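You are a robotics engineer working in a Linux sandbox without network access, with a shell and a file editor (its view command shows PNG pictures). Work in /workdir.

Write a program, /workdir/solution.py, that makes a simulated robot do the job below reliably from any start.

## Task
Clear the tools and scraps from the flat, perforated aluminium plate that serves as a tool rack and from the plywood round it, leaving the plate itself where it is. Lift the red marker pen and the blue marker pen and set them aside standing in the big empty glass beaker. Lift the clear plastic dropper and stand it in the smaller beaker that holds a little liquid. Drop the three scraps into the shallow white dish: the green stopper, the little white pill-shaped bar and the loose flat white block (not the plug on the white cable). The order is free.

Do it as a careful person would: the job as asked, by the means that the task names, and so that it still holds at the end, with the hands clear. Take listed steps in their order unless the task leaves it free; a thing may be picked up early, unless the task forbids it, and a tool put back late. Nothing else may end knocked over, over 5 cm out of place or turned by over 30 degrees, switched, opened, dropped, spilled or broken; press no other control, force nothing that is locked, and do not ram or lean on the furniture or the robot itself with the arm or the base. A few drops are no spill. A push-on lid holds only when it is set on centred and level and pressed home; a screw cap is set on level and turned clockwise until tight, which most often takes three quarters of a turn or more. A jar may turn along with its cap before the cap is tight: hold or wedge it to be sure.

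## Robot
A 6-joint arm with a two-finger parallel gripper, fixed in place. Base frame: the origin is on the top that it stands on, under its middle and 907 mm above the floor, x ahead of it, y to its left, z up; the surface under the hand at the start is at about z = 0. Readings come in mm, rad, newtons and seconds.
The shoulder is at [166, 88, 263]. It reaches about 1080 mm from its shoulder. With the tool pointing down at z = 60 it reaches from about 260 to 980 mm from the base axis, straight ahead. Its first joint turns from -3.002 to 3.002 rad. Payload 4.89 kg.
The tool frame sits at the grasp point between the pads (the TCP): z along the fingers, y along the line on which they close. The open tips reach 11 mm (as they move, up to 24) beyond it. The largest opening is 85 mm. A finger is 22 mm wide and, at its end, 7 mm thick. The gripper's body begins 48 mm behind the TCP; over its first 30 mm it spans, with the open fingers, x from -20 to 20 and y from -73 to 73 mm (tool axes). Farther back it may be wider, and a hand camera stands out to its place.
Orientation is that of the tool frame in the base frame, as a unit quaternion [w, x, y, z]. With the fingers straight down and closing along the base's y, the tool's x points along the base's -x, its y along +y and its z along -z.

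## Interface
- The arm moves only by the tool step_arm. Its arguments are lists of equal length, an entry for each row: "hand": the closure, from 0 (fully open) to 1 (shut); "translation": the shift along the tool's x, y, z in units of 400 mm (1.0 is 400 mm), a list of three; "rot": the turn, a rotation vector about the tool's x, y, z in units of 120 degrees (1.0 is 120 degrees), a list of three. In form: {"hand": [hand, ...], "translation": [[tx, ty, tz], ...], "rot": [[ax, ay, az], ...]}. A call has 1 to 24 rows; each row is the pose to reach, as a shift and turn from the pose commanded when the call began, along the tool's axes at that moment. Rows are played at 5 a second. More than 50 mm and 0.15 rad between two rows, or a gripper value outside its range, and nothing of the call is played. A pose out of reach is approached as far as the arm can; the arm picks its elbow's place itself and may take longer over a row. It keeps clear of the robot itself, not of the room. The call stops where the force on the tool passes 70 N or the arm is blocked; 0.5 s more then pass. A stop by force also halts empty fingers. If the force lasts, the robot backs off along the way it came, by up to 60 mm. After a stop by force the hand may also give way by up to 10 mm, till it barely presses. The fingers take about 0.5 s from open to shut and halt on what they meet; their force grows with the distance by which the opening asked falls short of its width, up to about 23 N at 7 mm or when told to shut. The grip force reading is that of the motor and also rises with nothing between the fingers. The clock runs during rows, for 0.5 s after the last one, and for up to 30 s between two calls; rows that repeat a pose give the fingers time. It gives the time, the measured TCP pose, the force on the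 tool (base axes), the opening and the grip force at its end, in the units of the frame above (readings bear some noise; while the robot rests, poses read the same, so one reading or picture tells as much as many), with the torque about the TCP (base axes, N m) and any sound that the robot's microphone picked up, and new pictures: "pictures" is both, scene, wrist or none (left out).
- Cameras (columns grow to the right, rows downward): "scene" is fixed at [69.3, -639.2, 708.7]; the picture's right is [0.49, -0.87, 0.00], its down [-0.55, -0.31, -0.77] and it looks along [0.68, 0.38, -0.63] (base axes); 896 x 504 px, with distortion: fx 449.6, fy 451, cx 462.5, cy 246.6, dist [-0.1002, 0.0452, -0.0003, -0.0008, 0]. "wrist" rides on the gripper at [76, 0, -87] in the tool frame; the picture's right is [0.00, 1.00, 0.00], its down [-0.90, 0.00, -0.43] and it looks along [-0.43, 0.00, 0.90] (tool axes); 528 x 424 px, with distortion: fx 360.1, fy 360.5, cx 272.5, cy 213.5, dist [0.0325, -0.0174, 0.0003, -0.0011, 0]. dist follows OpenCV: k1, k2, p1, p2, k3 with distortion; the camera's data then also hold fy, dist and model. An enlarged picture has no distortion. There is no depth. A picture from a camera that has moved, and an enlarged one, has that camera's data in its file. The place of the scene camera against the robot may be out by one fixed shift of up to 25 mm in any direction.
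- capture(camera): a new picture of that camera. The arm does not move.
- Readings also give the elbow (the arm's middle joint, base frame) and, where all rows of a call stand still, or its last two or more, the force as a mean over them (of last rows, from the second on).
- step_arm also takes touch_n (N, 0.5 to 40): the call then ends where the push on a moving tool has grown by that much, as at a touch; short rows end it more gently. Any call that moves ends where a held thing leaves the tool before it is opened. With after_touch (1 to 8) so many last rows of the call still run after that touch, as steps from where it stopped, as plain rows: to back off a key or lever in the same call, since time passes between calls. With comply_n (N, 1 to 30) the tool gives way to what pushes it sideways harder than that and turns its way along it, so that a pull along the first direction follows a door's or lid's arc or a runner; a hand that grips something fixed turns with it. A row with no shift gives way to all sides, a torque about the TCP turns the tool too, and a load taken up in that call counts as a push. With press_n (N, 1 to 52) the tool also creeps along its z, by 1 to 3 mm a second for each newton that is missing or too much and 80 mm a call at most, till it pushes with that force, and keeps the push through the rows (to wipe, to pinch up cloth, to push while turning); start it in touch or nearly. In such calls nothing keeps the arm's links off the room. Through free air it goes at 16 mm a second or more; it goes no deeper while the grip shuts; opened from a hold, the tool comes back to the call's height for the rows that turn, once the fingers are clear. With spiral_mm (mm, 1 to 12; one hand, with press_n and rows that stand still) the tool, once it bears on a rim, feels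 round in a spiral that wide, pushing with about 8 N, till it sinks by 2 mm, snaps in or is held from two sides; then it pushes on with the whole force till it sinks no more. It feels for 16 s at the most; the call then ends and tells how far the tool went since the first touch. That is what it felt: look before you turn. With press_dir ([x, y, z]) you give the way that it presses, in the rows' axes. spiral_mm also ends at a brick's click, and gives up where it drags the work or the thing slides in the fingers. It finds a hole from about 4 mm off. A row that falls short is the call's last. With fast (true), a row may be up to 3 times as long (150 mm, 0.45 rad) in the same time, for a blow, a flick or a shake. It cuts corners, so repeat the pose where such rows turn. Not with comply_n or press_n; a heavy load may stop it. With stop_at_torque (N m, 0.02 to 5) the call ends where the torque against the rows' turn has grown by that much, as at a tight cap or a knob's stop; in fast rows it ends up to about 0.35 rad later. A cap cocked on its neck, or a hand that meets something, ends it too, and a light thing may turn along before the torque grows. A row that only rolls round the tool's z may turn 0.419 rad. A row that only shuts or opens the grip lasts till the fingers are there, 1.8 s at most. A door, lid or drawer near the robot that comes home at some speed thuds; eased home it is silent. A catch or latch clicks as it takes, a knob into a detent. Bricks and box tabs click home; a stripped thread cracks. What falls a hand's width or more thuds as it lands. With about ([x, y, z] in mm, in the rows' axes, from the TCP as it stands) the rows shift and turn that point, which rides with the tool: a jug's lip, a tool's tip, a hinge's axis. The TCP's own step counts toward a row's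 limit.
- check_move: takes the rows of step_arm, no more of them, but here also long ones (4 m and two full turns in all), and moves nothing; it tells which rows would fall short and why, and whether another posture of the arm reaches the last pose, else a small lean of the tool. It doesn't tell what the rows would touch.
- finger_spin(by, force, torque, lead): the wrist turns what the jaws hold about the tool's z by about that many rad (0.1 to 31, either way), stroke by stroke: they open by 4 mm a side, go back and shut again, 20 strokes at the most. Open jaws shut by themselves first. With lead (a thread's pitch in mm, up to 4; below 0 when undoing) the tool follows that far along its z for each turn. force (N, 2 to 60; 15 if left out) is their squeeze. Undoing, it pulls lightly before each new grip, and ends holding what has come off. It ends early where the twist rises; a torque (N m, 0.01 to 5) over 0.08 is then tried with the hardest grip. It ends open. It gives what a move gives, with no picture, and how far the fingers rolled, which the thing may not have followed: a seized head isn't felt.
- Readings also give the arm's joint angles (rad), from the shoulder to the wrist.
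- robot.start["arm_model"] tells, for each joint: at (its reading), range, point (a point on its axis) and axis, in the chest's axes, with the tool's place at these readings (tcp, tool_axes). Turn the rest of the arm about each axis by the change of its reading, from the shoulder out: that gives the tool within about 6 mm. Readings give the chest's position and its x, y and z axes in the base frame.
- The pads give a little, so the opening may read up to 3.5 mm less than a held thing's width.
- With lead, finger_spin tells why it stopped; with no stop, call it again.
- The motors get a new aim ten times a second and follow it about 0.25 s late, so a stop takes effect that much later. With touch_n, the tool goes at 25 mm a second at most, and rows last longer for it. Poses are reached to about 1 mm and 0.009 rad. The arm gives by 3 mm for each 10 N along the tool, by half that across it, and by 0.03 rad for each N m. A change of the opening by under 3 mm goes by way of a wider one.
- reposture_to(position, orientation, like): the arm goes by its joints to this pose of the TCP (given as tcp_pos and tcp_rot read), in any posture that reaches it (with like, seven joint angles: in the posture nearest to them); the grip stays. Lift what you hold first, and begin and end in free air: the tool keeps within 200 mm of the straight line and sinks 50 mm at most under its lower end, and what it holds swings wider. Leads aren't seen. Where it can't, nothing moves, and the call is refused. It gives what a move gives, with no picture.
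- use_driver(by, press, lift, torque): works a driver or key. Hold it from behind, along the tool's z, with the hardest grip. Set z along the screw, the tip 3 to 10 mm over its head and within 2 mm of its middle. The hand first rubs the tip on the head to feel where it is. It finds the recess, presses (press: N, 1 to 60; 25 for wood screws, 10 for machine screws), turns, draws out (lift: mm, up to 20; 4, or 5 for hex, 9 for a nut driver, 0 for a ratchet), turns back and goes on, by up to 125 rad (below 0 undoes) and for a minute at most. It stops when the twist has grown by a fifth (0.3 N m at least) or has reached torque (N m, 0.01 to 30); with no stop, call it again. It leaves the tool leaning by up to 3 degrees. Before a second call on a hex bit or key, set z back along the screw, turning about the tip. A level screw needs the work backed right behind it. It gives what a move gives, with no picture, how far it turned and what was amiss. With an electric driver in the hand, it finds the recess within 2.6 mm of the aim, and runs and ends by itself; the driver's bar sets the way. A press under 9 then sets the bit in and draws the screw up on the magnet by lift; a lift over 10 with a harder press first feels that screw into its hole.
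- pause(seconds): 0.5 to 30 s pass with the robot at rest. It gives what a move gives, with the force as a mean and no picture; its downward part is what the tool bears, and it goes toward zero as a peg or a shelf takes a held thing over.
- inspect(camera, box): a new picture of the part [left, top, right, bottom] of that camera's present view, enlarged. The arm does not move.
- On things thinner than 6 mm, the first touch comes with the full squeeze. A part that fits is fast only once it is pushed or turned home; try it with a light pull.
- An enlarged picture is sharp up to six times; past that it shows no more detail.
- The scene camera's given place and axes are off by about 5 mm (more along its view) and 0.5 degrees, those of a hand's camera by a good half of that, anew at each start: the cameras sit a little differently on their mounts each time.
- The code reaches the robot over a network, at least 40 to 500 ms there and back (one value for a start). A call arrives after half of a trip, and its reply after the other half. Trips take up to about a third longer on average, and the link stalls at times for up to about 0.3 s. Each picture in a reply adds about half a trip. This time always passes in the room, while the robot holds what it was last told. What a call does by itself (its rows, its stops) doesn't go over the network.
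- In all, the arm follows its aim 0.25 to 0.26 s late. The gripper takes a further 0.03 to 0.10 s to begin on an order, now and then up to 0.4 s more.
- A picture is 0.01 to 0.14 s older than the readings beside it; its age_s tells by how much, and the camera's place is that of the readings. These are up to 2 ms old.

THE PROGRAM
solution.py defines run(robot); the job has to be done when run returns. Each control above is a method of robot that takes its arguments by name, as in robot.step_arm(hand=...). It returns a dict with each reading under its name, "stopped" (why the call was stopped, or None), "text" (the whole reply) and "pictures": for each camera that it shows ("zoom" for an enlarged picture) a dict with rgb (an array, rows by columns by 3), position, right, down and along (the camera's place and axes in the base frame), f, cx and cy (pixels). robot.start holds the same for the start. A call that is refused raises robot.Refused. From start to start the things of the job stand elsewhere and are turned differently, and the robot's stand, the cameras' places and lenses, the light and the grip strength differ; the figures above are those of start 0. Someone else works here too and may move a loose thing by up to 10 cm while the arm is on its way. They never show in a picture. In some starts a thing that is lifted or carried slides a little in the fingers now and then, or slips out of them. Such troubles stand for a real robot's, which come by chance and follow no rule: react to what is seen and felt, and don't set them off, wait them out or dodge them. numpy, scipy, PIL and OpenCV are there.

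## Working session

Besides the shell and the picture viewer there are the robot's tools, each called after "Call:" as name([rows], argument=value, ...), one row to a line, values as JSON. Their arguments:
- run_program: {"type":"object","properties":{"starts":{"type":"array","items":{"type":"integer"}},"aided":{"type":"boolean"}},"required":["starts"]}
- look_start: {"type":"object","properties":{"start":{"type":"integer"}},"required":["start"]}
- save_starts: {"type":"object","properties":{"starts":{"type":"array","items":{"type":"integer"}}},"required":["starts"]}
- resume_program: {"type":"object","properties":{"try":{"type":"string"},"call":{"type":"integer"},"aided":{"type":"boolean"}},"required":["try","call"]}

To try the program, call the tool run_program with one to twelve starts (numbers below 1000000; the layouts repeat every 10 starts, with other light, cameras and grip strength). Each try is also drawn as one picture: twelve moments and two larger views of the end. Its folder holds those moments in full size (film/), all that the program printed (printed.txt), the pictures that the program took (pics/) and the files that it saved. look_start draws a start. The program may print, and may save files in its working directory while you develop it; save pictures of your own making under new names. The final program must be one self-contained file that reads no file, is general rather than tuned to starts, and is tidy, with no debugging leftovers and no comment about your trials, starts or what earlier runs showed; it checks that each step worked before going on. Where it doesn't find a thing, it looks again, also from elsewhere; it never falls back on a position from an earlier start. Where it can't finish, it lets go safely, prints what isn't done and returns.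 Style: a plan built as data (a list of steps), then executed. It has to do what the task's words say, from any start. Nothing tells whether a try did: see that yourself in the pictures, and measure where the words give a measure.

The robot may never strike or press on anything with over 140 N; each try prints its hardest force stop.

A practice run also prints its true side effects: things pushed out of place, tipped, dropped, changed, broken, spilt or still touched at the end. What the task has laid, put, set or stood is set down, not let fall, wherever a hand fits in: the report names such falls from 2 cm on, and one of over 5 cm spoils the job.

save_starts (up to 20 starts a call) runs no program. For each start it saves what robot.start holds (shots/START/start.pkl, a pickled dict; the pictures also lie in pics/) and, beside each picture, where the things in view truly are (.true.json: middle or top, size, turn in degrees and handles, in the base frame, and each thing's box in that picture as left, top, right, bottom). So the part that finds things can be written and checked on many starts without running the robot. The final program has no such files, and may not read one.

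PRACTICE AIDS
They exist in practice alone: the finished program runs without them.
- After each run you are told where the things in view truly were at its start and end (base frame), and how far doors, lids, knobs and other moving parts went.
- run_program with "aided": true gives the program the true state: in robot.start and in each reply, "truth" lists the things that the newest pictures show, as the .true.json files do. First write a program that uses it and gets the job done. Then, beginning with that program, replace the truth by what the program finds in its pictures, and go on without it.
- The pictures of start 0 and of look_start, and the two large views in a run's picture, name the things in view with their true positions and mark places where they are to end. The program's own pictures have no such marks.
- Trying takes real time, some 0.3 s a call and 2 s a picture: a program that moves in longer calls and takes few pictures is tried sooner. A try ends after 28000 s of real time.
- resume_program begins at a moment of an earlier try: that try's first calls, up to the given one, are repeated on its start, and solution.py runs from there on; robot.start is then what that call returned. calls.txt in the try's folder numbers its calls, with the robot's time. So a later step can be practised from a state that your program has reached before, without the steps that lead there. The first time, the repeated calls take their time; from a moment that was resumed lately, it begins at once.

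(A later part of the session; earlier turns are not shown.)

```bash
cd /workdir/dev && cat parts/2_vis.py parts/3_fit.py
```

```text
# ---------------------------------------------------------------- pictures

def blur(image, sigma):
    return cv2.GaussianBlur(image, (0, 0), sigma)


def disc(radius):
    size = 2 * int(round(radius)) + 1
    return cv2.getStructuringElement(cv2.MORPH_ELLIPSE, (size, size))


def ramp(value, low, high):
    return np.clip((value - low) / (high - low), 0, 1).astype(np.float32)


def lookup(image, pixels):
    """The image's values at these pixels; zero outside it."""
    count = pixels.size // 2
    flat = np.zeros((-(-count // 1024), 1024, 2), np.float32)
    flat.reshape(-1, 2)[:count] = pixels.reshape(-1, 2)
    values = cv2.remap(image, flat, None, cv2.INTER_LINEAR)
    return values.reshape(-1, *image.shape[2:])[:count].reshape(pixels.shape[:-1] + image.shape[2:])


# Kinds of evidence, from a shot's brightness, yellowness and redness as against the plywood's.
LAYERS = {
    "wood": lambda s: ramp(s.yellow, -0.17, -0.09) * ramp(s.yellow, 0.35, 0.25) * ramp(s.red, -0.15, -0.08) * ramp(s.red, 0.3, 0.15),
    "red": lambda s: ramp(s.red - 0.3 * s.yellow, 0.15, 0.6),
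    "blue": lambda s: ramp(s.yellow, -0.42, -0.8),
    "green": lambda s: ramp(s.red - 0.4 * s.yellow, -0.2, -0.65) * ramp(s.yellow, -0.3, -0.1),
    "white": lambda s: ramp(s.yellow, -0.14, -0.23) * ramp(s.yellow, -0.62, -0.48) * ramp(s.light, -0.3, 0.05),
    "bright": lambda s: (s.light - 0.8 * np.clip(s.yellow, -0.33, 0.1)) / 0.35,
    "grey": lambda s: np.clip(-s.yellow, -0.08, 0.24) / 0.13,
    "veil": lambda s: ramp(s.yellow, -0.06, -0.13) * ramp(s.yellow, -0.3, -0.24) * ramp(s.light, 0.25, 0.08) * ramp(s.light, -0.6, -0.35),
    "line": lambda s: ramp(cv2.morphologyEx(s.light, cv2.MORPH_BLACKHAT, disc(4)), 0.04, 0.35),
    "near line": lambda s: blur(cv2.dilate(s.layer("line")[..., 0], disc(1)), 0.8),
}


class Shot:
    """One undistorted picture of the hand camera, with its colours measured against the plywood's."""

    def __init__(self, reply, error, timber=None):
        self.reply, picture = reply, reply["pictures"]["wrist"]
        self.K = np.array([[picture["f"], 0, picture["cx"]], [0, picture["fy"], picture["cy"]], [0, 0, 1]])
        size = picture["rgb"].shape[1::-1]
        maps = cv2.initUndistortRectifyMap(self.K, np.array(picture["dist"]), None, self.K, size, cv2.CV_32FC1)
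        rgb = cv2.remap(picture["rgb"], *maps, cv2.INTER_CUBIC, borderMode=cv2.BORDER_REPLICATE).astype(np.float32)
        axes = np.column_stack([picture["right"], picture["down"], picture["along"]])
        self.given = np.array(picture["position"]), Rotation.from_matrix(axes).as_matrix()
        self.hand, self.gap = pose_of(reply), np.float64(reply["finger_gap"])
        self.mount(error)
        self.open = self.past_fingers(rgb.shape[:2], 2 if error.any() else 15)
        r, g, b = np.log(blur(rgb, 0.6) + 6).transpose(2, 0, 1)
        tone = np.dstack([(r + g + b) / 3, (r + g) / 2 - b, r - g])
        usual, leeway = ([4.9, 0.45, 0.17], [0.7, 0.25, 0.13]) if timber is None else (timber, [0.6, 0.13, 0.06])
        plywood = (abs(tone - usual) < leeway).all(2) & (self.open > 0)
        self.timber = np.median(tone[plywood], 0) if plywood.mean() > 0.04 else np.array(usual)
        self.light, self.yellow, self.red = np.float32(tone - self.timber).transpose(2, 0, 1).copy()
        self.layers = {}

    def mount(self, error):
        """Sets the camera's true place, from the error of its mounting (a shift and a turn)."""
        self.eye = self.given[0] + self.given[1] @ error[:3]
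        self.axes = self.given[1] @ turn(error[3:])

    def past_fingers(self, size, margin):
        mask = np.ones(size, np.float32)
        for box in FINGER:
            corners = self.project(carried(on_fingers(lattice(*box.T), self.gap), *self.hand))
            for part in np.split(np.int32(corners.clip(-3000, 3000)), 2):
                cv2.fillConvexPoly(mask, cv2.convexHull(part), 0)
        return cv2.erode(mask, disc(margin), borderValue=0)

    def project(self, points):
        local = (points - self.eye) @ (self.axes @ self.K.T)
        return local[..., :2] / np.maximum(local[..., 2:], 1.0)

    def on_level(self, pixels, z):
        """Where the rays through these pixels reach the height z."""
        flat = (np.asarray(pixels, float) - self.K[:2, 2]) / np.diag(self.K)[:2]
        rays = flat @ self.axes[:, :2].T + self.axes[:, 2]
        return self.eye + rays * ((z - self.eye[2]) / np.minimum(rays[..., 2], -1e-3))[..., None]

    def layer(self, name):
        """The named kind of evidence, paired with the mask of what the fingers leave in view."""
        if name not in self.layers:
            self.layers[name] = np.dstack([np.float32(LAYERS[name](self)), self.open])
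        return self.layers[name]

    def sample(self, name, points):
        return lookup(self.layer(name), self.project(points))


def wood_grain(shot, sigma):
    """The plywood's grain at one scale, its slopes, and where it is valid."""
    mask = cv2.erode(np.float32(shot.layer("wood").min(2) > 0.5), disc(3), borderValue=0)
    fine, coarse = (blur(shot.light * mask, s) / (blur(mask, s) + 1e-4) for s in (sigma, 2.5 * sigma))
    return np.dstack([fine - coarse, *np.gradient(fine - coarse)[::-1], cv2.erode(mask, disc(sigma + 1), borderValue=0)])


def calibrate(shots):
    """The camera's mounting error that makes all shots agree on the grain of the bench's top."""
    error, prior = np.zeros(6), np.diag(1 / np.array([1.8, 1.8, 5.0, 0.004, 0.004, 0.004]) ** 2)
    grid = lattice(np.arange(150, 1000, 2.5), np.arange(-750, 0, 2.5), [0.0])
    for sigma in (5.0, 3.0, 1.8, 1.0):
        grains = [wood_grain(shot, sigma) for shot in shots]
        points = grid[sum(lookup(grain, shot.project(grid))[:, 3] > 0.99 for shot, grain in zip(shots, grains)) > 1]
        for _ in range(6):
            values, slopes, seen = [], [], []
            for shot, grain in zip(shots, grains):
                shot.mount(error)
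                pixels = shot.project(points)
                found, columns = lookup(grain, pixels), []
                for nudge in np.diag([0.1] * 3 + [2e-4] * 3):
                    shot.mount(error + nudge)
                    columns.append(dot(shot.project(points) - pixels, found[:, 1:3]) / nudge.sum())
                values.append(found[:, 0])
                slopes.append(np.column_stack(columns))
                seen.append(found[:, 3] > 0.99)
            values, slopes, seen = np.array(values), np.array(slopes), np.array(seen)
            share = seen / np.maximum(seen.sum(0), 1)
            misfit = (values - (values * share).sum(0))[seen]
            slopes = (slopes - (slopes * share[..., None]).sum(0))[seen]
            weighted = slopes.T / ((1.5 * np.median(abs(misfit))) ** 2 + misfit ** 2 / 4) / (20 * sigma ** 2)
            error = error - np.linalg.solve(weighted @ slopes + prior, weighted @ misfit + prior @ error)
    return error


# ---------------------------------------------------------------- shapes, and finding them

Clue = namedtuple("Clue", "layer points normals weight drop")
Hold = namedtuple("Hold", "first last width crosswise foot cost")


def patch(layer, along, across=(0,), z=0.0, weight=1.0):
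    """Places where the layer has to be high."""
    return Clue(layer, lattice(along, across, [z]), None, weight, 0.0)


def edge(layer, points, normals, weight=1.0, drop=0.0):
    """Places on an outline, where the layer has to fall toward the outside; lower by drop on sides that face the camera."""
    points = np.array(points, float)
    return Clue(layer, points, np.broadcast_to(np.array(normals, float), points.shape), weight, drop)


def flanks(layer, along, radius, z=0.0, weight=1.0, drop=0.0):
    along, radius = np.broadcast_arrays(along, radius)
    return [edge(layer, [(u, side * r, z) for u, r in zip(along, radius)], (0, side, 0), weight, drop) for side in (1, -1)]


def butt(layer, at, across, z=0.0, weight=1.0, drop=0.0):
    return edge(layer, [(at, v, z) for v in across], (np.sign(at), 0, 0), weight, drop)


@dataclass
class Shape:
    """A thing in its own frame: x along it, z up or, if it is round, toward the camera."""
    size: tuple
    clues: list
    least: float            # the score from which it counts as seen
    levels: tuple           # the heights at which its middle is sought
    headings: tuple = (0,)  # the turns at which it is sought, in degrees
    key: tuple = None       # its most telling layer, with the place along it and the radius of a spot of that
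    profile: tuple = None   # if it is round: places along it, and its radius there
    holds: tuple = ()

    @property
    def lies(self):
        return len(self.levels) > 1

    @property
    def long(self):
        return self.lies and self.size[0] > 100


def pen_shape(colour):
    """The cap lies toward -x."""
    clues = [patch(colour, (-60, -50, -40, -28), (-4, 4)), patch(colour, (63,), (-4, 0, 4)),
             patch("white", (-12, 0, 8, 36, 44, 54), (-3, 3)),
             *flanks(colour, (-60, -50, -40, -30, -24), 8.7, weight=0.5), *flanks(colour, (62, 65), 8.0, weight=0.5),
             *flanks("bright", (-12, 0, 12, 24, 36, 48), 7.8, weight=0.25),
             butt(colour, -67.5, (-3, 0, 3), 5, 0.5, 10), butt(colour, 67.5, (-3, 0, 3), 6, 0.5, 12),
             edge(colour, [(-20.8, v, 8.2) for v in (-3, 0, 3)], (1, 0, 0), 0.5),
             edge(colour, [(59.2, v, 7.8) for v in (-3, 0, 3)], (-1, 0, 0), 0.5)]
    return Shape((135, 17.5, 17.5), clues, 0.55, (9, 21), range(0, 360, 5), (colour, -44, 4),
                 ((-67.5, -21, -20, 67.5), (9, 9, 8.3, 8.3)),
                 (Hold(-54, -30, 18.5, False, 1, 0.5), Hold(30, 54, 16.6, False, -1, 0.0)))


def dropper_shape():
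    """The bulb lies toward -x."""
    profile = (-77.5, -70, -38, -28, 35, 77.5), (3, 6.4, 6.4, 3.6, 3.6, 1.8)

    def sides(*along):
        return flanks("grey", along, np.interp(along, *profile), weight=0.6)
    clues = [patch("veil", (-68, -60, -52, -44), (-3.5, 3.5)), patch("veil", (-25, -12, 0, 12, 25, 40, 55)),
             *sides(-68, -60, -52, -44, -39), *sides(-26, -18, -8, 4, 16, 28, 42, 56, 68),
             butt("grey", -76, (-1, 1), weight=0.6)]
    return Shape((155, 12.7, 12.7), clues, 0.58, (7, 17), np.arange(0, 360, 2.5), ("veil", -55, 2.5), profile,
                 (Hold(-63, -45, 12.7, False, 1, 0.0),))


def bar_shape():
    clues = [patch("white", (-8, -4, 4, 8), (-1.5, 1.5)), *flanks("bright", (-7, -3.5, 0, 3.5, 7), 4.0),
             butt("bright", -12.2, (-1.2, 0, 1.2)), butt("bright", 12.2, (-1.2, 0, 1.2))]
    return Shape((25, 8.5, 8.5), clues, 0.76, (4.3, 16.3), range(0, 180, 15), ("white", 0, 1.5),
                 ((-12.5, 12.5), (4.3, 4.3)), (Hold(-10, 10, 8.5, False, 0, 0.0),))


def box_shape(inside, outline, length, width, height, drop, least):
    """The outline shows a little under the top, as the edges are rounded."""
    along, across, top = np.linspace(-0.36, 0.36, 5) * length, np.linspace(-0.28, 0.28, 3) * width, height / 2 - 1.8
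    clues = [patch(inside, along, across, top), *flanks(outline, along, width / 2, top, drop=drop),
             butt(outline, -length / 2, across, top, drop=drop), butt(outline, length / 2, across, top, drop=drop)]
    holds = Hold(-0.4 * length, 0.4 * length, width, False, 0, 0.0), Hold(-0.3 * width, 0.3 * width, length, True, 0, 1.0)
    return Shape((length, width, height), clues, least, (height / 2, height / 2 + 12), range(0, 180, 12),
                 (inside, 0, width / 2 - 3.5), None, holds)


def dish_shape():
    arcs = [circle(66.5, 9.5, a, a + np.pi / 2, 8) for a in np.arange(4) * np.pi / 2]
    clues = [Clue("white", np.vstack([circle(30), circle(52)]), None, 2, 0.0)]
    clues += [edge("bright", arc, unit(arc * [1, 1, 0])) for arc in arcs]
    return Shape((135, 135, 19), clues, 0.5, (9.5,), key=("white", 0, 45))


def beaker_shape(radius, height):
    top = height / 2
    arcs = [circle(radius - 1, top - 1, a, a + np.pi / 2, 9) for a in np.arange(4) * np.pi / 2]
    clues = [Clue("near line", arc, None, 0.5, 0.0) for arc in arcs] + [Clue("line", np.vstack(arcs), None, 1, 0.0)]
    clues += [Clue("wood", circle(radius + 12, -top, count=16), None, 1, 0.0),
              Clue("wood", circle(radius + 7, top, count=16), None, 0.5, 0.0)]
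    return Shape((2 * radius, 2 * radius, height), clues, 0.42, (top,))


SHAPES = {
    "dish": dish_shape(),
    "big beaker": beaker_shape(35.3, 95),
    "small beaker": beaker_shape(28, 73),
    "red pen": pen_shape("red"),
    "blue pen": pen_shape("blue"),
    "dropper": dropper_shape(),
    "stopper": box_shape("green", "green", 23, 13, 19, 11, 0.3),
    "block": box_shape("white", "bright", 40, 20, 8, 0, 0.65),
    "bar": bar_shape(),
}


@dataclass
class Thing:
    name: str
    centre: np.ndarray
    axis: np.ndarray
    score: float = 0.0
    sharp: float = 1.0

    @property
    def shape(self):
        return SHAPES[self.name]

    @property
    def pose(self):
        return np.append(self.centre, self.axis)

    @property
    def merit(self):
        return self.score * np.sqrt(self.sharp)

    @property
    def seen(self):
        return self.merit >= self.shape.least

    def moved(self, p, R):
        return replace(self, centre=p + R @ self.centre, axis=R @ self.axis)


def laid_out(shape, clue, poses, shot):
    """The clue's points and outward normals in the room, for each pose (middle and long axis), as a shot sees them."""
    centre, axis = poses[:, :3], unit(poses[:, 3:6])
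    across = unit(np.cross(shot.eye - centre if shape.profile else UP, axis))
    axes = np.stack([axis, across, np.cross(axis, across)], 1)
    points = centre[:, None] + clue.points @ axes
    if clue.normals is None:
        return points, None
    normals = clue.normals @ axes
    if clue.drop:
        points[..., 2] -= clue.drop * (dot(shot.eye - points, normals) > 0)
    return points, normals


def agreement(shape, poses, shots, spans=(1.2, 3.0)):
    """How well the shots bear out each pose of a shape, from 0 to 1. What is out of view counts as doubtful."""
    parts = []
    for clue in shape.clues:
        total, count = 0.07, 0.2
        for shot in shots:
            points, normals = laid_out(shape, clue, poses, shot)
            if normals is None:
                value, seen = np.moveaxis(shot.sample(clue.layer, points), -1, 0)
            else:
                value, seen = 0, 1
                for span in spans:
                    inner, outer = (shot.sample(clue.layer, points + normals * s) for s in (-span, span))
                    value = value + np.tanh(1.5 * (inner[..., 0] - outer[..., 0])) / len(spans)
                    seen = np.minimum(seen, np.minimum(inner[..., 1], outer[..., 1]))
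            total, count = total + value * (seen > 0.99), count + (seen > 0.99)
        parts.append((total / count).mean(1).clip(0.04, None))
    return np.exp(np.average(np.log(parts), 0, [clue.weight for clue in shape.clues]))


def trace_edges(shape, pose, shots, slack):
    """Fits the outline to the sharpest edges near it. Returns the pose and the share of the outline that lies on edges."""
    start, slack = np.append(pose, 0.0), np.append(np.maximum(slack, 1e-4), 0.25)
    state, steps = start, np.arange(-3, 3.1, 0.25)
    outline = [(shot, clue) for clue in shape.clues if clue.normals is not None for shot in shots]
    for window in (2.5, 1.5, 1.0):
        marks, weights, shares = [], [], []
        for shot, clue in outline:
            points, normals = (part[0] for part in laid_out(shape, clue, state[None], shot))
            profile = shot.sample(clue.layer, points[:, None] + normals[:, None] * steps[:, None])
            fall = (profile[:, :-4, 0] - profile[:, 4:, 0]).clip(0)
            peak = steps[2:-2][(fall * np.exp(-0.5 * (steps[2:-2] / window) ** 2)).argmax(1)]
            near = fall ** 3 * (abs(steps[2:-2] - peak[:, None]) < 1.1) + 1e-9
            way = shot.project(points + normals) - shot.project(points)
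            marks.append((shot.project(points + normals * (near @ steps[2:-2] / near.sum(1))[:, None]),
                          way / (dot(way, way)[:, None] + 1e-6)))
            seen = profile[..., 1].min(1) > 0.99
            weights.append(ramp(np.cbrt(near.max(1)), 0.08, 0.25) * seen)
            shares.append(seen / len(seen))
        weights, shares = np.concatenate(weights), np.concatenate(shares)
        for _ in range(4):
            states = state + np.vstack([np.zeros(7), np.diag(slack * 0.01)])
            misfits = states[:, 6:] + np.hstack([dot(shot.project(laid_out(shape, clue, states, shot)[0]) - pixel, way)
                                                 for (shot, clue), (pixel, way) in zip(outline, marks)])
            slopes = (misfits[1:] - misfits[0]) / 0.01
            weighted = slopes * weights / (0.4 ** 2 + misfits[0] ** 2) / 3
            state = state - slack * np.linalg.solve(weighted @ slopes.T + np.eye(7), weighted @ misfits[0] + (state - start) / slack)
    on_edge = weights * np.exp(-0.5 * ((misfits[0] - state[6]) / 0.6) ** 2)
    return state[:6], on_edge @ shares / (shares.sum() + 1e-9)


def refine(thing, shots, reach=3.0, rise=True):
    """The thing's best fit near its present pose; without rise it keeps its height."""
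    shape = thing.shape
    swing = 1.75 * reach / shape.size[0] * shape.lies
    spread = np.array([reach, reach, 3.0 * rise * shape.lies, swing, swing, 0.06 * rise * shape.long])
    (pose, score), sharp = climb(lambda poses: agreement(shape, poses, shots), thing.pose, spread), 1.0
    if shape.lies and score > 0.3:
        pose, sharp = trace_edges(shape, pose, shots, 2 * spread)
    return Thing(thing.name, pose[:3], unit(pose[3:]), score, sharp)


def likely_places(shape, shots, grid):
    """The places of a grid at which the shape's key spot, or a beaker's rim, shows best."""
    def share(layer, ring):
        found = sum(np.cumprod(shot.sample(layer, grid[:, None] + ring)[..., ::-1], -1) for shot in shots).sum(1)
        return found[:, 1] / (found[:, 0] + 0.4 * len(ring))
    if shape.key is None:
        rim = circle(shape.size[0] / 2 - 1, shape.size[2] / 2 - 1, count=10)
        return grid[np.argsort(-share("near line", rim) * share("wood", rim * [1.4, 1.4, -1]))[:3000]]
    layer, _, radius = shape.key
    top = 0 if shape.profile else shape.size[2] / 2
    grid = grid[share(layer, circle(0, top, count=1)) > 0.15]
    if not len(grid):
        return grid
    around = max(1.2 * shape.size[1], 12) if shape.lies else 0.6 * shape.size[1]
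    merit = share(layer, circle(radius, top, count=8)) - 0.7 * share(layer, circle(around, top))
    return grid[np.argsort(-merit)[:30000 // len(shape.headings)]]


def search(name, shots, area, allowed):
    """The best fits of the named thing within an area (x0, y0, x1, y1), best first."""
    shape = SHAPES[name]
    pitch = 2.5 if shape.size[1] < 100 else 5.0
    grid = lattice(np.arange(area[0], area[2], pitch), np.arange(area[1], area[3], pitch), shape.levels)
    places = likely_places(shape, shots, grid[allowed(grid)])
    if not len(places):
        return []
    axes = np.tile(heading(np.radians(shape.headings)), (len(places), 1))
    poses = np.hstack([np.repeat(places, len(shape.headings), 0) - (shape.key[1] if shape.key else 0) * axes, axes])
    scores = np.concatenate([agreement(shape, part, shots, (3.5,)) for part in np.array_split(poses, len(poses) // 3000 + 1)])
    fits = []
    while len(fits) < 4 and scores.max() > 0.15:
        best = poses[scores.argmax()]
        fits.append(refine(Thing(name, best[:3], best[3:]), shots))
        scores[norm(poses[:, :2] - best[:2]) < 15] = 0
    return sorted(fits, key=lambda thing: -thing.merit)
```

```bash
cd /workdir/dev && cat parts/4_map.py parts/5_plan.py
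```

```text
# ---------------------------------------------------------------- the height map

MAP_CORNER, MAP_CELL, MAP_CELLS = np.array([50.0, -850.0]), 1.5, 760
VOID = -20.0


def smooth_costs(cost, small=0.35, large=2.5):
    """Semi-global matching: sums the costs along rows and columns, with penalties for steps in height."""
    total = np.zeros_like(cost)
    for volume, out in ((cost, total), (cost.transpose(1, 0, 2), total.transpose(1, 0, 2))):
        for order in (range(len(volume)), reversed(range(len(volume)))):
            run = np.zeros_like(volume[0])
            for i in order:
                best = np.minimum(run, large)
                best[:, 1:] = np.minimum(best[:, 1:], run[:, :-1] + small)
                best[:, :-1] = np.minimum(best[:, :-1], run[:, 1:] + small)
                run = volume[i] + best
                run -= run.min(1, keepdims=True)
                out[i] += run
    return total


def heights_seen(shot, others, levels, usable):
    """The height of what each usable pixel shows; NaN where no level fits, as beyond the bench's edge."""
    rows, cols = shot.open.shape
    corners = np.float32([[0, 0], [cols, 0], [cols, rows / 2], [0, rows / 2]])

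    def local(image):
        return cv2.blur(image, (5, 5))
    mean = local(shot.light)
    spread = local(shot.light ** 2) - mean ** 2
    noise = 4 * np.percentile(spread[shot.open > 0], 15) + 1e-5
    sources = [np.dstack([other.light, other.yellow, usable[other]]) for other in others]
    cost = np.full((rows, cols, len(levels) + 1), 0.47, np.float32)
    for k, z in enumerate(levels):
        parts = []
        for other, source in zip(others, sources):
            mapping = cv2.getPerspectiveTransform(corners, np.float32(other.project(shot.on_level(corners, z))))
            warped = cv2.warpPerspective(source, mapping, (cols, rows), flags=cv2.INTER_LINEAR | cv2.WARP_INVERSE_MAP)
            light, yellow, seen = cv2.split(warped)
            middle = local(light)
            both = spread + local(light ** 2) - middle ** 2
            misfit = (both - 2 * (local(light * shot.light) - middle * mean)) / (both + noise)
            misfit = np.minimum(misfit, 1) + np.minimum(3 * abs(yellow - shot.yellow), 0.5)
            parts.append(np.where(seen > 0.99, misfit, 0.5))
        cost[..., k] = 0.35 * np.mean(parts, 0) + 0.65 * np.min(parts, 0) + 0.001 * max(z, 0)
    cost[usable[shot] == 0] = 0
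    heights = np.append(levels, np.nan).astype(np.float32)[smooth_costs(cost).argmin(2)]
    smooth = blur(shot.light, 1.5)
    dull = (cv2.morphologyEx(smooth, cv2.MORPH_GRADIENT, disc(4)) < 0.12) & (smooth < -0.3) & (blur(shot.yellow, 1.5) < -0.17)
    dull = cv2.dilate(cv2.morphologyEx(np.uint8(dull), cv2.MORPH_OPEN, disc(5)), disc(5)) > 0
    heights[(usable[shot] == 0) | dull | ((spread < 4 * noise) & (heights > 35))] = np.nan
    return heights


def cells_of(points):
    cells = ((points[..., :2] - MAP_CORNER) / MAP_CELL).round().astype(int).clip(0, MAP_CELLS - 1)
    return cells[..., 0], cells[..., 1]


def past_things(shot, things):
    """The mask of what a shot shows beside the fingers and these things."""
    mask = shot.open.copy()
    for thing in things:
        points = outline(thing)
        sides = np.vstack([points - UP * drop for drop in np.arange(0, 1 if thing.shape.profile else thing.shape.size[2], 2)])
        u, v = shot.project(sides).round().astype(int).clip(0, np.array(mask.shape[::-1]) - 1).T
        mask[v, u] = 0
    return cv2.erode(mask, disc(4))


def height_map(shots, levels, things):
    """The top of the surfaces on which at least two shots agree, cell by cell, leaving out the things; VOID elsewhere."""
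    usable = {shot: past_things(shot, things) for shot in shots}
    views = [heights_seen(shot, sorted(shots, key=lambda other: norm(other.eye - shot.eye))[1:4], levels, usable) for shot in shots]
    top = np.full((MAP_CELLS, MAP_CELLS), VOID, np.float32)
    for shot, heights in zip(shots, views):
        v, u = np.nonzero(np.isfinite(heights))
        points = shot.on_level(np.column_stack([u, v]), heights[v, u])
        agreed = np.zeros(len(points), bool)
        for other, theirs in zip(shots, views):
            if other is not shot:
                z, inside = lookup(np.dstack([theirs, other.open]), other.project(points)).T
                agreed |= (inside > 0.99) & (abs(z - points[:, 2]) < 1.4 * (levels[1] - levels[0]))
        np.maximum.at(top, cells_of(points[agreed]), points[agreed, 2])
    return top


def widened(top, by):
    """The height map with all that stands on it wider by so many mm, or narrower."""
    return (cv2.dilate if by > 0 else cv2.erode)(top, disc(abs(by) / MAP_CELL)) if by else top


def headroom(top, points):
    """How far each set of points can sink before one of them meets the map."""
    return (points[..., 2] - top[cells_of(points)]).min(-1)


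def outline(thing):
    """Points on the thing's upper side."""
    (length, width, height), profile = thing.shape.size, thing.shape.profile
    u, v = lattice(np.arange(-length / 2, length / 2 + 0.1), np.linspace(-1, 1, int(width) + 2)).T
    radius = np.interp(u, *profile) if profile else width / 2
    z = radius * np.sqrt(1 - v * v) if profile else np.full(len(u), height / 2)
    if not thing.shape.lies:
        u, v, z = (part[np.hypot(u, v * radius) <= radius] for part in (u, v, z))
    across = unit(np.cross(UP, thing.axis))
    return thing.centre + u[:, None] * thing.axis + (v * radius)[:, None] * across + z[:, None] * UP


def drawn(things):
    """A height map of these things alone."""
    top = np.full((MAP_CELLS, MAP_CELLS), VOID, np.float32)
    for points in map(outline, things):
        np.maximum.at(top, cells_of(points), points[:, 2])
    return top


def tall_parts(top):
    """What a coarse map shows to stand high, with the gaps in it closed."""
    high = cv2.medianBlur(cv2.morphologyEx(np.where(top > 32, top, VOID), cv2.MORPH_CLOSE, disc(2)), 5)
    return cv2.morphologyEx(high, cv2.MORPH_CLOSE, disc(9))


def filled_in(top, things):
    """A fine map with its blind spots filled from round them; those that no thing accounts for may be shiny bolts."""
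    known, covered = top > VOID, widened(drawn(things), 7) > VOID
    nearest = ndimage.distance_transform_edt(~known, return_distances=False, return_indices=True)
    enclosed = cv2.morphologyEx(np.uint8(known | covered), cv2.MORPH_CLOSE, disc(7)) > 0
    blind = cv2.morphologyEx(np.uint8(enclosed & ~known & ~covered), cv2.MORPH_OPEN, disc(2)) > 0
    filled = np.where(enclosed, top[tuple(nearest)], VOID)
    return cv2.medianBlur(np.float32(np.where(blind, np.maximum(filled, 7), filled)), 5)


# ---------------------------------------------------------------- planning

HOVER = 40.0         # the height over a grasp at which the hand takes its last look
RETREAT = 35.0       # how far the fingers draw back from a thing that they have stood up
SAFE_RADIUS = 900.0  # farther out, the room above the bench has not been seen
WALL, BOTTOM = 3.0, 4.0  # a beaker's glass

Grasp = namedtuple("Grasp", "p R gap sink hold cost")
Placing = namedtuple("Placing", "way R cost")


def plan_grasp(thing, ground, others, kinematics):
    """The best way to take the thing from straight above: from p, the fingertips sink past its middle line."""
    shape, top = thing.shape, np.maximum(ground, others)
    maps = [(widened(top, by), weight) for by, weight in ((-3, 2.5), (-1.5, 0.8), (0, 0.4), (3, 0.2), (6, 0.08))]
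    maps += [(widened(others, 1.5), 1.5)]
    far, bite = widened(top, 12), min(0.4 * shape.size[2], 4.5)
    middle = thing.centre + UP * (0 if shape.profile else shape.size[2] / 2 - bite)

    def poses(values, hold, way):
        place, skew, tilt, lean, left, right = values.T
        along = unit(np.cross(UP, thing.axis)) if hold.crosswise else thing.axis
        R = frame(way * heading(bearing(along) + skew), -UP) @ turn(tilt[:, None] * [0, 1, 0]) @ turn(lean[:, None] * [1, 0, 0])
        gap = hold.width / np.cos(skew) + 22 * abs(np.tan(skew)) + shape.size[2] / 2 * abs(np.tan(lean)) + left + right
        tips = middle + place[:, None] * along + R[..., 1] * ((left - right) / 2)[:, None]
        rake, half = R[..., 2] @ along, shape.size[hold.crosswise] / 2 - 4
        deepest = (place - 8 * np.sign(rake)).clip(-half, half) - place
        return tips - R[..., 2] * tip_depth(gap)[:, None], R, gap, rake, bite + deepest * rake

    def score(values, hold, way):
        place, skew, tilt, lean, left, right = values.T
        p, R, gap, rake, sink = poses(values, hold, way)
        shut = on_fingers(FINGER_POINTS[:45], np.full(len(gap), hold.width + 2.0))
        fingers, body = carried(np.concatenate([on_fingers(FINGER_POINTS, gap), shut], 1), p, R), carried(BODY_POINTS, p, R)
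        cost = hold.cost + sum(weight * short(headroom(level, fingers), sink) for level, weight in maps)
        cost += 0.1 * short(headroom(far, body), 25) + short(headroom(top, body), 12)
        cost += 0.01 * short(SAFE_RADIUS, norm(body[..., :2]).max(1))
        cost += 200 * short(np.minimum(kinematics.slack(p, R), kinematics.slack(p + HOVER * UP, R)), 0.01)
        cost += 0.06 * ((6.5 - left) ** 2 + (6.5 - right) ** 2) + (lean / 0.15) ** 2
        if not hold.foot:
            return -(cost + (place / hold.last) ** 2 + (skew / 0.25) ** 2 + (tilt / 0.25) ** 2)
        cost += ((hold.foot * rake - 0.25) / 0.17) ** 2 + (skew / 0.06) ** 2 + 1.5 * (hold.foot * way > 0)
        return -(cost + ((shape.size[0] / 2 + hold.foot * place - 18) / 9) ** 2)

    grasps, most_skew = [], 0.12 if shape.long else 0.45
    for hold, way in product(shape.holds, (1, -1)):
        values, value = best_within(lambda values: score(values, hold, way), (hold.first, -most_skew, -0.4, -0.2, 2, 2),
                                    (hold.last, most_skew, 0.4, 0.2, 7, 7))
        p, R, gap, _, sink = (part[0] for part in poses(values[None], hold, way))
        free = headroom(widened(others, 1.5), carried(on_fingers(FINGER_POINTS, gap), p, R))
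        grasps.append(Grasp(p, R, gap, min(sink + 2.5, max(free - 1, sink)), hold, -value))
    return min(grasps, key=lambda grasp: grasp.cost)


def spine(thing, count=12):
    """Points along the thing's middle line, and its radius there."""
    along = np.linspace(-0.5, 0.5, count) * thing.shape.size[0]
    radius = np.interp(along, *thing.shape.profile) if thing.shape.profile else np.full(count, thing.shape.size[1] / 2)
    return thing.centre + along[:, None] * thing.axis, radius


def distance_to(rod, points):
    """How far the points are from the rod's surface."""
    half = rod.shape.size[0] / 2
    along = ((points - rod.centre) @ rod.axis).clip(-half, half)
    return norm(points - rod.centre - along[..., None] * rod.axis) - np.interp(along, *rod.shape.profile)


def leaning(beaker, values):
    """The foot and the downward direction of rods in a beaker, from where they stand, how high, and where they pass its mouth."""
    base = beaker.centre * [1, 1, 0]
    foot = base + values[:, :3] + BOTTOM * UP
    mouth = base + np.column_stack([values[:, 3:5], np.full(len(values), beaker.shape.size[2])])
    return foot, unit(foot - mouth), mouth


def plan_standing(load, foot_end, beaker, inside, top, arm):
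    """How to stand the rod in the hand in the beaker: one turn of the tool, and the way down for it."""
    radius, height, base = beaker.shape.size[0] / 2, beaker.shape.size[2], beaker.centre * [1, 1, 0]
    down, (points, girth) = load.axis * foot_end, spine(load, 18)
    end, end_girth = load.centre + down * load.shape.size[0] / 2, girth[-(foot_end > 0)]
    rim_girth = np.interp(foot_end * (load.shape.size[0] / 2 - height), *load.shape.profile)
    fingers, far = on_fingers(FINGER_POINTS, arm.gap + 12), widened(np.maximum(top, 0), 15)
    start = max([height] + [spine(rod)[0][:, 2].max() + 8 for rod in inside]) + 22

    def poses(values):
        foot, way, mouth = leaning(beaker, values)
        R = frame(unit(np.cross(way, heading(values[:, 5]))), way) @ frame(unit(np.cross(down, UP)), down).T
        entry = base + 0.4 * (mouth - base) * [1, 1, 0]
        feet = np.stack([entry + start * UP, entry + (height - 6) * UP, mouth + 26 * way, foot], 1)
        return feet - (R @ end)[:, None], R, way

    def past_glass(points):
        return np.maximum(norm((points - base)[..., :2]) - radius, points[..., 2] - height).min(-1)

    def score(values):
        places, R, way = poses(values)
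        p = places[:, -1]
        tips, body = carried(fingers, p, R), carried(BODY_POINTS, p, R)
        cost = 0.25 * values[:, 2] + 2 * np.arccos(-R[:, 2, 2]) ** 2
        cost += short(radius - WALL - norm(values[:, :2]) - end_girth, 4)
        cost += short(radius - WALL - norm(values[:, 3:5]) + rim_girth / way[:, 2], 4)
        cost += short(past_glass(tips), 5) + 0.5 * short(past_glass(body), 14)
        cost += 0.3 * short(np.minimum(headroom(far, tips), headroom(far, body)), 20)
        for rod in inside:
            passing = [places[:, 1], (places[:, 2] + p) / 2, p]
            cost += 0.7 * short(np.min([(distance_to(rod, carried(points, at, R)) - girth).min(1) for at in passing], 0), 2)
            cost += 0.7 * short(distance_to(rod, tips).min(1), 10) + 0.5 * short(distance_to(rod, body).min(1), 16)
        joints, slack = arm.kinematics.inverse(np.stack([places[:, 0], p, p - RETREAT * R[..., 2]]), R)
        cost += 0.1 * short(headroom(far, under_wrist(arm.kinematics.forward(joints[1])[2])), 70)
        return -(cost + 100 * short(slack.min(0), 0.06) + 0.15 * abs(joints[0] - arm.joints).sum(1))

    free = radius - WALL
    values, value = best_within(score, (-free, -free, 0, -free, -free, -4), (free, free, 14, free, free, 4), 4000, 6)
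    places, R, _ = poses(values[None])
    return Placing(places[0], R[0], -value)


def find_standing(name, foot_end, beaker, shots):
    """The best fit of a rod that stands in the beaker."""
    shape, free = SHAPES[name], beaker.shape.size[0] / 2 - WALL

    def poses(values):
        foot, way, _ = leaning(beaker, values)
        return np.hstack([foot - way * shape.size[0] / 2, way * foot_end])
    values, score = best_within(lambda values: agreement(shape, poses(values), shots),
                                (-free, -free, 0, -free, -free), (free, free, 10, free, free), 6000, 4)
    return Thing(name, *np.split(poses(values[None])[0], 2), score)


def find_in_hand(load, shot):
    """The best fit of a held rod, in the tool frame: it may have slid along the pads or turned between them."""
    def poses(values):
        slide, depth, side, pitch, skew = values.T
        turns = turn(np.column_stack([np.zeros_like(pitch), pitch, skew]))
        pivot = np.array([0, 0, tip_depth(shot.gap) - 4])
        centre = pivot + turns @ (load.centre - pivot) + np.column_stack([slide, side, depth])
        return np.hstack([centre, turns @ load.axis])

    def score(values):
        local, (p, R) = poses(values), shot.hand
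        doubt = ((values / [60, 12, 4, 1.0, 0.1]) ** 2).sum(1)
        return agreement(load.shape, np.hstack([local[:, :3] @ R.T + p, local[:, 3:] @ R.T]), [shot]) * np.exp(-0.5 * doubt)
    bounds = np.array([25, 4, 1.5, 0.6, 0.03])
    values, value = max(best_within(score, -bounds, bounds, 4000), climb(score, np.zeros(5), bounds / 8), key=lambda fit: fit[1])
    return Thing(load.name, *np.split(poses(values[None])[0], 2), value)
```

```bash
cd /workdir/dev && cat parts/6_job.py; cat wrapper.py; cat lg.py; cat build.sh; ls . ../runs
```

```text
# ---------------------------------------------------------------- the job

class Job:
    """What is known of the bench, and the actions that the plan is made of."""

    def __init__(self, robot):
        self.robot, self.arm = robot, Arm(robot)
        self.error, self.timber, self.references = np.zeros(6), None, []
        self.things, self.placed = {}, {}
        self.tall = np.full((MAP_CELLS, MAP_CELLS), VOID, np.float32)
        self.load = self.grasp = None

    # ------------------------------------------------------------ moving

    def obstacles(self, *but):
        """A height map of all that stands on the bench."""
        return np.maximum(self.tall, drawn(thing for name, thing in self.things.items() if name not in but))

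    def hand_points(self):
        points = [on_fingers(FINGER_POINTS, self.arm.gap), BODY_POINTS]
        if self.load:
            line, girth = spine(self.load)
            points += [line + girth[:, None] * way for way in np.vstack([np.eye(3), -np.eye(3)])]
        return np.vstack(points)

    def travel(self, p, R):
        """Swings the arm to a pose, raising the shoulder on the way by as much as clears the bench."""
        kinematics, start = self.arm.kinematics, self.arm.joints
        goal, slack = kinematics.inverse(p, R)
        if slack < -0.02:
            raise Setback("the place is out of reach")
        skyline, points = widened(np.maximum(self.obstacles(), 15), 15), self.hand_points()
        phase, routes = np.linspace(0, np.pi, 90)[:, None], []
        for lift in np.arange(0, 0.7, 0.03):
            joints = start + (goal - start) * (1 - np.cos(phase)) / 2 - lift * np.sin(phase) * [0, 1, 0, 1, 0, 0]
            *route, wrist = kinematics.forward(joints)
            swept = np.concatenate([carried(points, *route), under_wrist(wrist)], 1)
            room = headroom(skyline, swept)
            wanted = np.min([room[end] - 3 + 2 * norm((swept - swept[end])[..., :2]).mean(1) for end in (0, -1)], 0)
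            routes.append((short(room, np.minimum(wanted, 25)).max(), lift, route))
            if routes[-1][0] == 0:
                break
        miss, lift, (places, turns) = min(routes, key=lambda entry: entry[:2])
        if miss > 0 or lift > 0.2: note("route", round(miss, 1), lift)
        places[-1], turns[-1] = p, R
        self.expect(self.arm.follow(places, turns, 25.0 if self.load else 42.0))
        if norm(self.arm.pose[0] - p) > 8:
            raise Setback("the arm did not get where it was sent")

    def shift(self, by, stride=25.0):
        p, R = self.arm.pose
        self.expect(self.arm.line(p + by, R, stride))

    def expect(self, stopped):
        """After a move in free air: nothing may have stopped it, and the load has to be there still."""
        self.check_load()
        if stopped:
            raise Setback(f"the move stopped: {stopped}")

    def check_load(self):
        if self.load and self.arm.gap < 2.5:
            p, R = self.arm.pose
            name, where = self.load.name, (p + R @ self.load.centre) * [1, 1, 0] + UP * self.load.shape.levels[0]
            self.things[name], self.load = Thing(name, where, heading(bearing(R @ self.load.axis))), None
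            raise Setback("it slipped out of the fingers")

    def lower(self, way, R, slow, touch):
        """Feels its way down, the last stretch slowly. Returns how far short of the end it touched, or None."""
        end = way[-1]
        before = np.vstack([self.arm.pose[0], way])[-2]
        creep = end + unit(before - end) * min(slow, norm(before - end))
        for places, stride in (([*way[:-1], creep], 5.0), (end, 1.2)):
            stopped = self.arm.line(places, R, stride, touch_n=touch)
            self.check_load()
            if stopped:
                return (self.arm.pose[0] - end)[2]
        return None

    # ------------------------------------------------------------ looking

    def snap(self):
        reply = self.robot.capture(camera="wrist")
        shot = Shot({**self.arm.reply, "pictures": reply["pictures"]}, self.error, self.timber)
        return shot

    def look(self, eye, target, azimuth=None, lead=8.0):
        """A shot of the target from eye, or from as near to that as the arm gets; the load is masked out."""
        eye, target = np.array(eye, float), np.array(target, float)
        azimuths = bearing(eye) + np.radians(np.arange(0, 360, 15))
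        for _ in range(40):
            p, R = camera_pose(eye, target, azimuths, np.radians(lead))
            joints, slack = self.arm.kinematics.inverse(p, R)
            fits = (slack > 0.03) & (norm(carried(BODY_POINTS, p, R)[..., :2]).max(1) < SAFE_RADIUS + 60)
            if fits.any():
                break
            eye = eye + 10 * heading(bearing(eye)) * np.sign(600 - norm(eye[:2]))
        effort = abs(joints - self.arm.joints).sum(1) if azimuth is None else -np.cos(azimuths - bearing(eye) - np.radians(azimuth))
        best = np.where(fits, effort, np.inf).argmin()
        self.travel(p[best], R[best])
        shot = self.snap()
        if self.load:
            shot.open = past_things(shot, [self.load.moved(*shot.hand)])
        return shot

    def look_round(self, centre, height, spread):
        """Three shots of a place, from the corners of a triangle over it."""
        out = heading(bearing(centre))
        middle = centre * [1, 1, 0] + height * UP - out * max(norm(centre[:2]) + spread / 2 - SAFE_RADIUS - 10, spread / 3)
        return [self.look(eye, centre) for eye in middle + circle(spread, 0, bearing(centre) + np.pi / 3, bearing(centre) + 7 * np.pi / 3, 3)]

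    def recalibrate(self, shots):
        """Measures the camera's mounting anew, with these shots added to the earlier ones."""
        if len(self.references) < 20:
            self.references += shots
            self.error = calibrate(self.references)
            for shot in self.references:
                shot.mount(self.error)

    def survey(self, turned=0):
        return [self.look(eye, (*target, 0), azimuth + turned) for eye, target, azimuth in SURVEY]

    def find(self, name, shots, area=BENCH):
        """The named thing in these shots, anywhere but in the vessels; None if they do not show it."""
        vessels = [thing for other, thing in self.things.items() if other != name and not thing.shape.lies]

        def allowed(grid):
            return np.all([np.isfinite(grid[:, 0])] + [norm((grid - thing.centre)[:, :2]) > thing.shape.size[0] / 2 for thing in vessels], 0)
        fits = search(name, shots, area, allowed)
        note("find", name, [(f.centre.round(), round(f.merit, 2)) for f in fits[:3]])
        return fits[0] if fits and fits[0].merit > 0.85 * fits[0].shape.least else None

    def begin(self):
        """Looks the bench over, measures the camera, and finds all things."""
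        shots = self.survey()
        self.recalibrate(shots)
        self.timber = np.median([shot.timber for shot in shots], 0)
        shots = [Shot(shot.reply, self.error, self.timber) for shot in shots]
        self.tall = tall_parts(height_map(shots, np.arange(-3, 115, 3.0), []))
        for name in SHAPES:
            thing = self.find(name, shots)
            if thing:
                self.things[name] = thing

    def seek(self, name):
        """Finds a thing that is not where it was: first round that place, then all over the bench, twice."""
        last = self.things.get(name)
        thing = last and self.find(name, self.look_round(last.centre, 400, 70), np.tile(last.centre[:2], 2) + [-170, -170, 170, 170])
        for turned in (0, 60):
            thing = thing or self.find(name, self.survey(turned))
        if not thing:
            raise Setback(f"the {name} was not found")
        self.update(thing)
        return thing

    def update(self, thing):
        """Notes where a thing is; what has been put in it goes along."""
        moved = thing.centre - self.things.get(thing.name, thing).centre
        for name, step in self.placed.items():
            if step.place == thing.name:
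                self.things[name] = replace(self.things[name], centre=self.things[name].centre + moved)
        self.things[thing.name] = thing

    def examine(self, name):
        """Looks closely at a lying thing. Returns it with the height map of the ground round it."""
        thing = self.things.get(name) or self.seek(name)
        for last_try in (False, True):
            shots = self.look_round(thing.centre, 240, 50)
            self.recalibrate(shots)
            thing = refine(thing, shots)
            note("examine", name, thing.centre.round(1), thing.axis.round(2), round(thing.score, 2), round(thing.merit, 2))
            if thing.seen:
                break
            if last_try:
                raise Setback("it does not show clearly")
            thing = self.seek(name)
        self.update(thing)
        loose = [other for other in self.things.values() if other.shape.lies and other.name not in self.placed]
        for other in loose:
            if other is not thing and norm(other.centre - thing.centre) < 150:
                again = refine(other, shots, 2.0)
                self.things[other.name] = again if again.seen else other
        loose = [self.things[other.name] for other in loose if agreement(other.shape, other.pose[None], shots)[0] > 0.3]
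        return thing, np.maximum(self.tall, filled_in(height_map(shots, np.arange(-3, 36, 1.5), loose), loose))

    def sight(self, name):
        """Looks at a vessel from above, past the load, to be sure of its place."""
        vessel = self.things.get(name) or self.seek(name)
        for _ in range(2):
            rim = vessel.centre + UP * vessel.shape.size[2] / 2
            shot = self.look(rim + 215 * UP - 30 * heading(bearing(rim)), rim, lead=13.0)
            again = refine(vessel, [shot])
            note("sight", name, again.centre.round(1), (again.centre - vessel.centre).round(1), round(again.score, 2))
            if again.seen:
                self.update(again)
                return again
            vessel = self.seek(name)
        return vessel

    # ------------------------------------------------------------ handling

    def take(self, name, limit):
        """Lifts the named thing, if there is a grasp that costs no more than limit."""
        self.arm.grip(WIDEST)
        thing, ground = self.examine(name)
        grasp = plan_grasp(thing, ground, self.obstacles(name), self.arm.kinematics)
        note("grasp", name, grasp.p.round(1), grasp.R[:, 0].round(2), grasp.R[:, 2].round(2), "gap %.1f sink %.1f cost %.1f" % (grasp.gap, grasp.sink, grasp.cost), grasp.hold)
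        dump("grasp", (thing, ground, self.obstacles(name), grasp))
        if grasp.cost > limit:
            raise Setback("there is too little room for the fingers")
        self.arm.grip(grasp.gap)
        self.travel(grasp.p + HOVER * UP, grasp.R)
        again = refine(thing, [self.snap()], 1.5, rise=False)
        along = (grasp.p + grasp.R[:, 2] * tip_depth(grasp.gap) - thing.centre) @ thing.axis
        drift = again.centre - thing.centre + along * (again.axis * np.sign(again.axis @ thing.axis) - thing.axis)
        note("hover", name, (drift @ grasp.R).round(1), round(again.score, 2), round(again.merit, 2), "gap", self.arm.gap)
        if again.score < 0.6 * thing.score or norm(drift) > 5:
            raise Setback("it is no longer where it was")
        p = grasp.p + 0.7 * (drift @ grasp.R[:, 1]) * grasp.R[:, 1]
        early = self.lower([p - grasp.sink * UP], grasp.R, grasp.sink + 6, 3.0)
        note("lowered", early, ((self.arm.pose[0] - p) @ grasp.R).round(1), self.arm.reply["contact_force"], "tipz %.1f" % carried(on_fingers(FINGER_POINTS, self.arm.gap), *self.arm.pose)[:, 2].min())
        if early is not None:
            self.shift(1.5 * UP)
            if early > grasp.sink + 4:
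                raise Setback("the fingers met something on the way down")
        self.arm.grip(*np.arange(grasp.gap - 4, grasp.hold.width - 5, -4), 0.0)
        note("shut", self.arm.gap, self.arm.reply["finger_force"], self.arm.reply["contact_force"], "tipz %.1f" % carried(on_fingers(FINGER_POINTS, self.arm.gap), *self.arm.pose)[:, 2].min())
        if not any(-5 < self.arm.gap - size < 4 for size in (grasp.hold.width, *thing.shape.size[1:])):
            self.arm.grip(grasp.gap)
            raise Setback("the fingers did not close on it")
        p, R = self.arm.pose
        held = thing.moved(-R.T @ p, R.T)
        if not grasp.hold.crosswise:
            held = replace(held, axis=unit(held.axis * [1, 0, 1]))
        self.load, self.grasp = replace(held, centre=held.centre * [1, 0, 1]), grasp._replace(p=p, R=R)
        del self.things[name]
        self.shift(12 * UP, 4.0)
        self.shift((HOVER - 12) * UP, 10.0)

    def let_go(self, back):
        """Opens the fingers a little and draws them away."""
        self.things[self.load.name], self.load = self.load.moved(*self.arm.pose), None
        self.arm.grip(self.arm.gap + 6, self.arm.gap + 12)
        self.shift(back, 6.0)

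    def lay(self, step):
        """Lays the scrap in the hand on the floor of the dish."""
        dish = self.sight(step.place)
        out = bearing(dish.centre)
        R = turn(UP * (out + np.pi - bearing(self.grasp.R[:, 0]))) @ self.grasp.R
        spot = dish.centre * [1, 1, 0] + turn(UP * out) @ [*step.spot, 2 + self.load.shape.size[2] / 2]
        p = spot - R @ self.load.centre
        self.travel(p + HOVER * UP, R)
        again = refine(dish, [self.snap()], 2.0)
        note("over dish", (again.centre - dish.centre).round(1), round(again.score, 2))
        early = self.lower([p - 4 * UP], R, 10, 2.0)
        note("laid", early, self.arm.reply["contact_force"], self.arm.gap)
        if early is not None:
            self.shift(1.0 * UP)
        self.let_go(HOVER * UP)
        self.placed[step.thing] = step
        self.arm.grip(WIDEST)
        self.look(dish.centre + 220 * UP, dish.centre)

    def stand(self, step):
        """Stands the rod in the hand in the beaker."""
        foot = self.grasp.hold.foot
        beaker = self.sight(step.place)
        held = find_in_hand(self.load, self.snap())
        note("in hand", self.load.centre.round(1), self.load.axis.round(2), "->", held.centre.round(1), held.axis.round(2), round(held.score, 2))
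        inside = [self.things[name] for name, other in self.placed.items() if other.place == step.place]
        top = self.obstacles(step.place, *(rod.name for rod in inside))
        placing = plan_standing(self.load, foot, beaker, inside, top, self.arm)
        note("placing", placing.way.round(), placing.R[:, 2].round(2), (placing.R @ self.load.axis).round(2), round(placing.cost, 1))
        self.travel(placing.way[0], placing.R)
        self.snap()
        early = self.lower([*placing.way[1:-1], placing.way[-1] - 4 * UP], placing.R, 12, 2.0)
        note("stood", early, self.arm.reply["contact_force"], self.arm.gap)
        self.snap()
        if early is not None:
            self.shift(1.0 * UP)
        self.let_go(-RETREAT * placing.R[:, 2])
        self.shift(50 * UP)
        self.placed[step.thing] = step
        self.arm.grip(WIDEST)
        rod = find_standing(step.thing, foot, beaker, self.look_round(beaker.centre + 30 * UP, 320, 110))
        note("standing", rod.centre.round(1), rod.axis.round(2), round(rod.score, 2))
        if rod.score > 0.3:
            self.things[step.thing] = rod

    def recover(self):
        """After a setback: lifts the hand clear."""
        p, R = self.arm.pose
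        self.arm.line(p + UP * HOVER, R, 8.0)


def run(robot):
    job = Job(robot)
    job.begin()
    for limit in ROUNDS[:3]:
        for step in PLAN:
            if step.thing not in job.placed:
                try:
                    job.take(step.thing, limit)
                    getattr(job, step.action)(step)
                except Setback as setback:
                    print(f"{step.thing}: {setback}")
                    job.recover()
                    if job.load: return


def note(*a): print(*a)
def dump(*a): pass
import sys,pickle,time; sys.path.insert(0,'/workdir/dev')
import numpy as np, sol
np.set_printoptions(suppress=True,linewidth=200,legacy='1.25')
class Spy:
    def __init__(s,robot): s.r=robot; s.start=robot.start; s.Refused=robot.Refused; s.log=[('start',{},robot.start)]
    def __getattr__(s,n):
        def f(**k):
            r=getattr(s.r,n)(**k); s.log.append((n,k,r))
            if r.get('stopped'): sol.note('  STOPPED',r['stopped'])
            return r
        return f
def run(robot):
    spy=Spy(robot); out=open('notes.txt','w'); dumps=[]
    def note(*a):
        t=next((r['clock'] for _,_,r in spy.log[::-1] if 'clock' in r),0)
        print('[%d %.0fs]'%(len(spy.log)-1,t),*[str(x).replace('\n','') for x in a],file=out,flush=True)
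    sol.note=note; sol.print=lambda *a:(note('PRINT',*a),print(*a)); sol.dump=lambda *a:dumps.append((len(spy.log)-1,*a))
    try: sol.run(spy)
    finally:
        pickle.dump(spy.log,open('log.pkl','wb'))
        import gzip; pickle.dump(dumps,gzip.open('dumps.pkl.gz','wb',compresslevel=1))
from sol import *; from mont import *; import pickle,glob,gzip,re,sys,time
np.set_printoptions(precision=2,suppress=True,linewidth=190)
def rd(d):
    d=glob.glob('/workdir/runs/'+d+'*')[0]
    log=pickle.load(open(d+'/log.pkl','rb')); notes=[(int(re.match(r'\[(\d+)',l)[1]),l.split('] ',1)[1].strip()) for l in open(d+'/notes.txt')]
    return log,notes
def rep(log,i):
    j=max(k for k in range(i+1) if 'tcp_pos' in log[k][2]); return {**log[j][2],'pictures':log[i][2]['pictures']}
def pic(log,i): return log[i][2]['pictures']['wrist']['rgb'][...,::-1]
def caps(log,a,b): return [i for i in range(a,min(b+1,len(log))) if log[i][0]=='capture']
def cal(log):
    c=caps(log,0,45)[:12]; sh=[Shot(rep(log,i),np.zeros(6)) for i in c]; e=calibrate(sh); return e,np.median([s.timber for s in sh],0)
#!/bin/sh
cat /workdir/dev/parts/[0-9]_*.py > /workdir/dev/sol.py
.:
E.pkl
E3.pkl
__pycache__
base.py
build.sh
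data.py
fit.py
hm.py
lg.py
m0.png
m1.png
mont.py
o1.txt
o2.txt
parts
sol.py
t1.py
t2.py
t3.py
t4.py
t5.py
t6.py
t_cal.py
t_col.py
t_fit.py
t_hand.py
t_hm.py
t_hm2.py
t_kin.py
t_top.py
vis.py
wrapper.py

../runs:
002_start0
003_start0
003_start1
004_start12
004_start13
004_start14
004_start15
004_start16
004_start17
004_start18
004_start19
005_start13
006_start13
007_start10
007_start11
007_start12
007_start14
007_start15
007_start16
007_start17
007_start18
007_start19
008_start12
```

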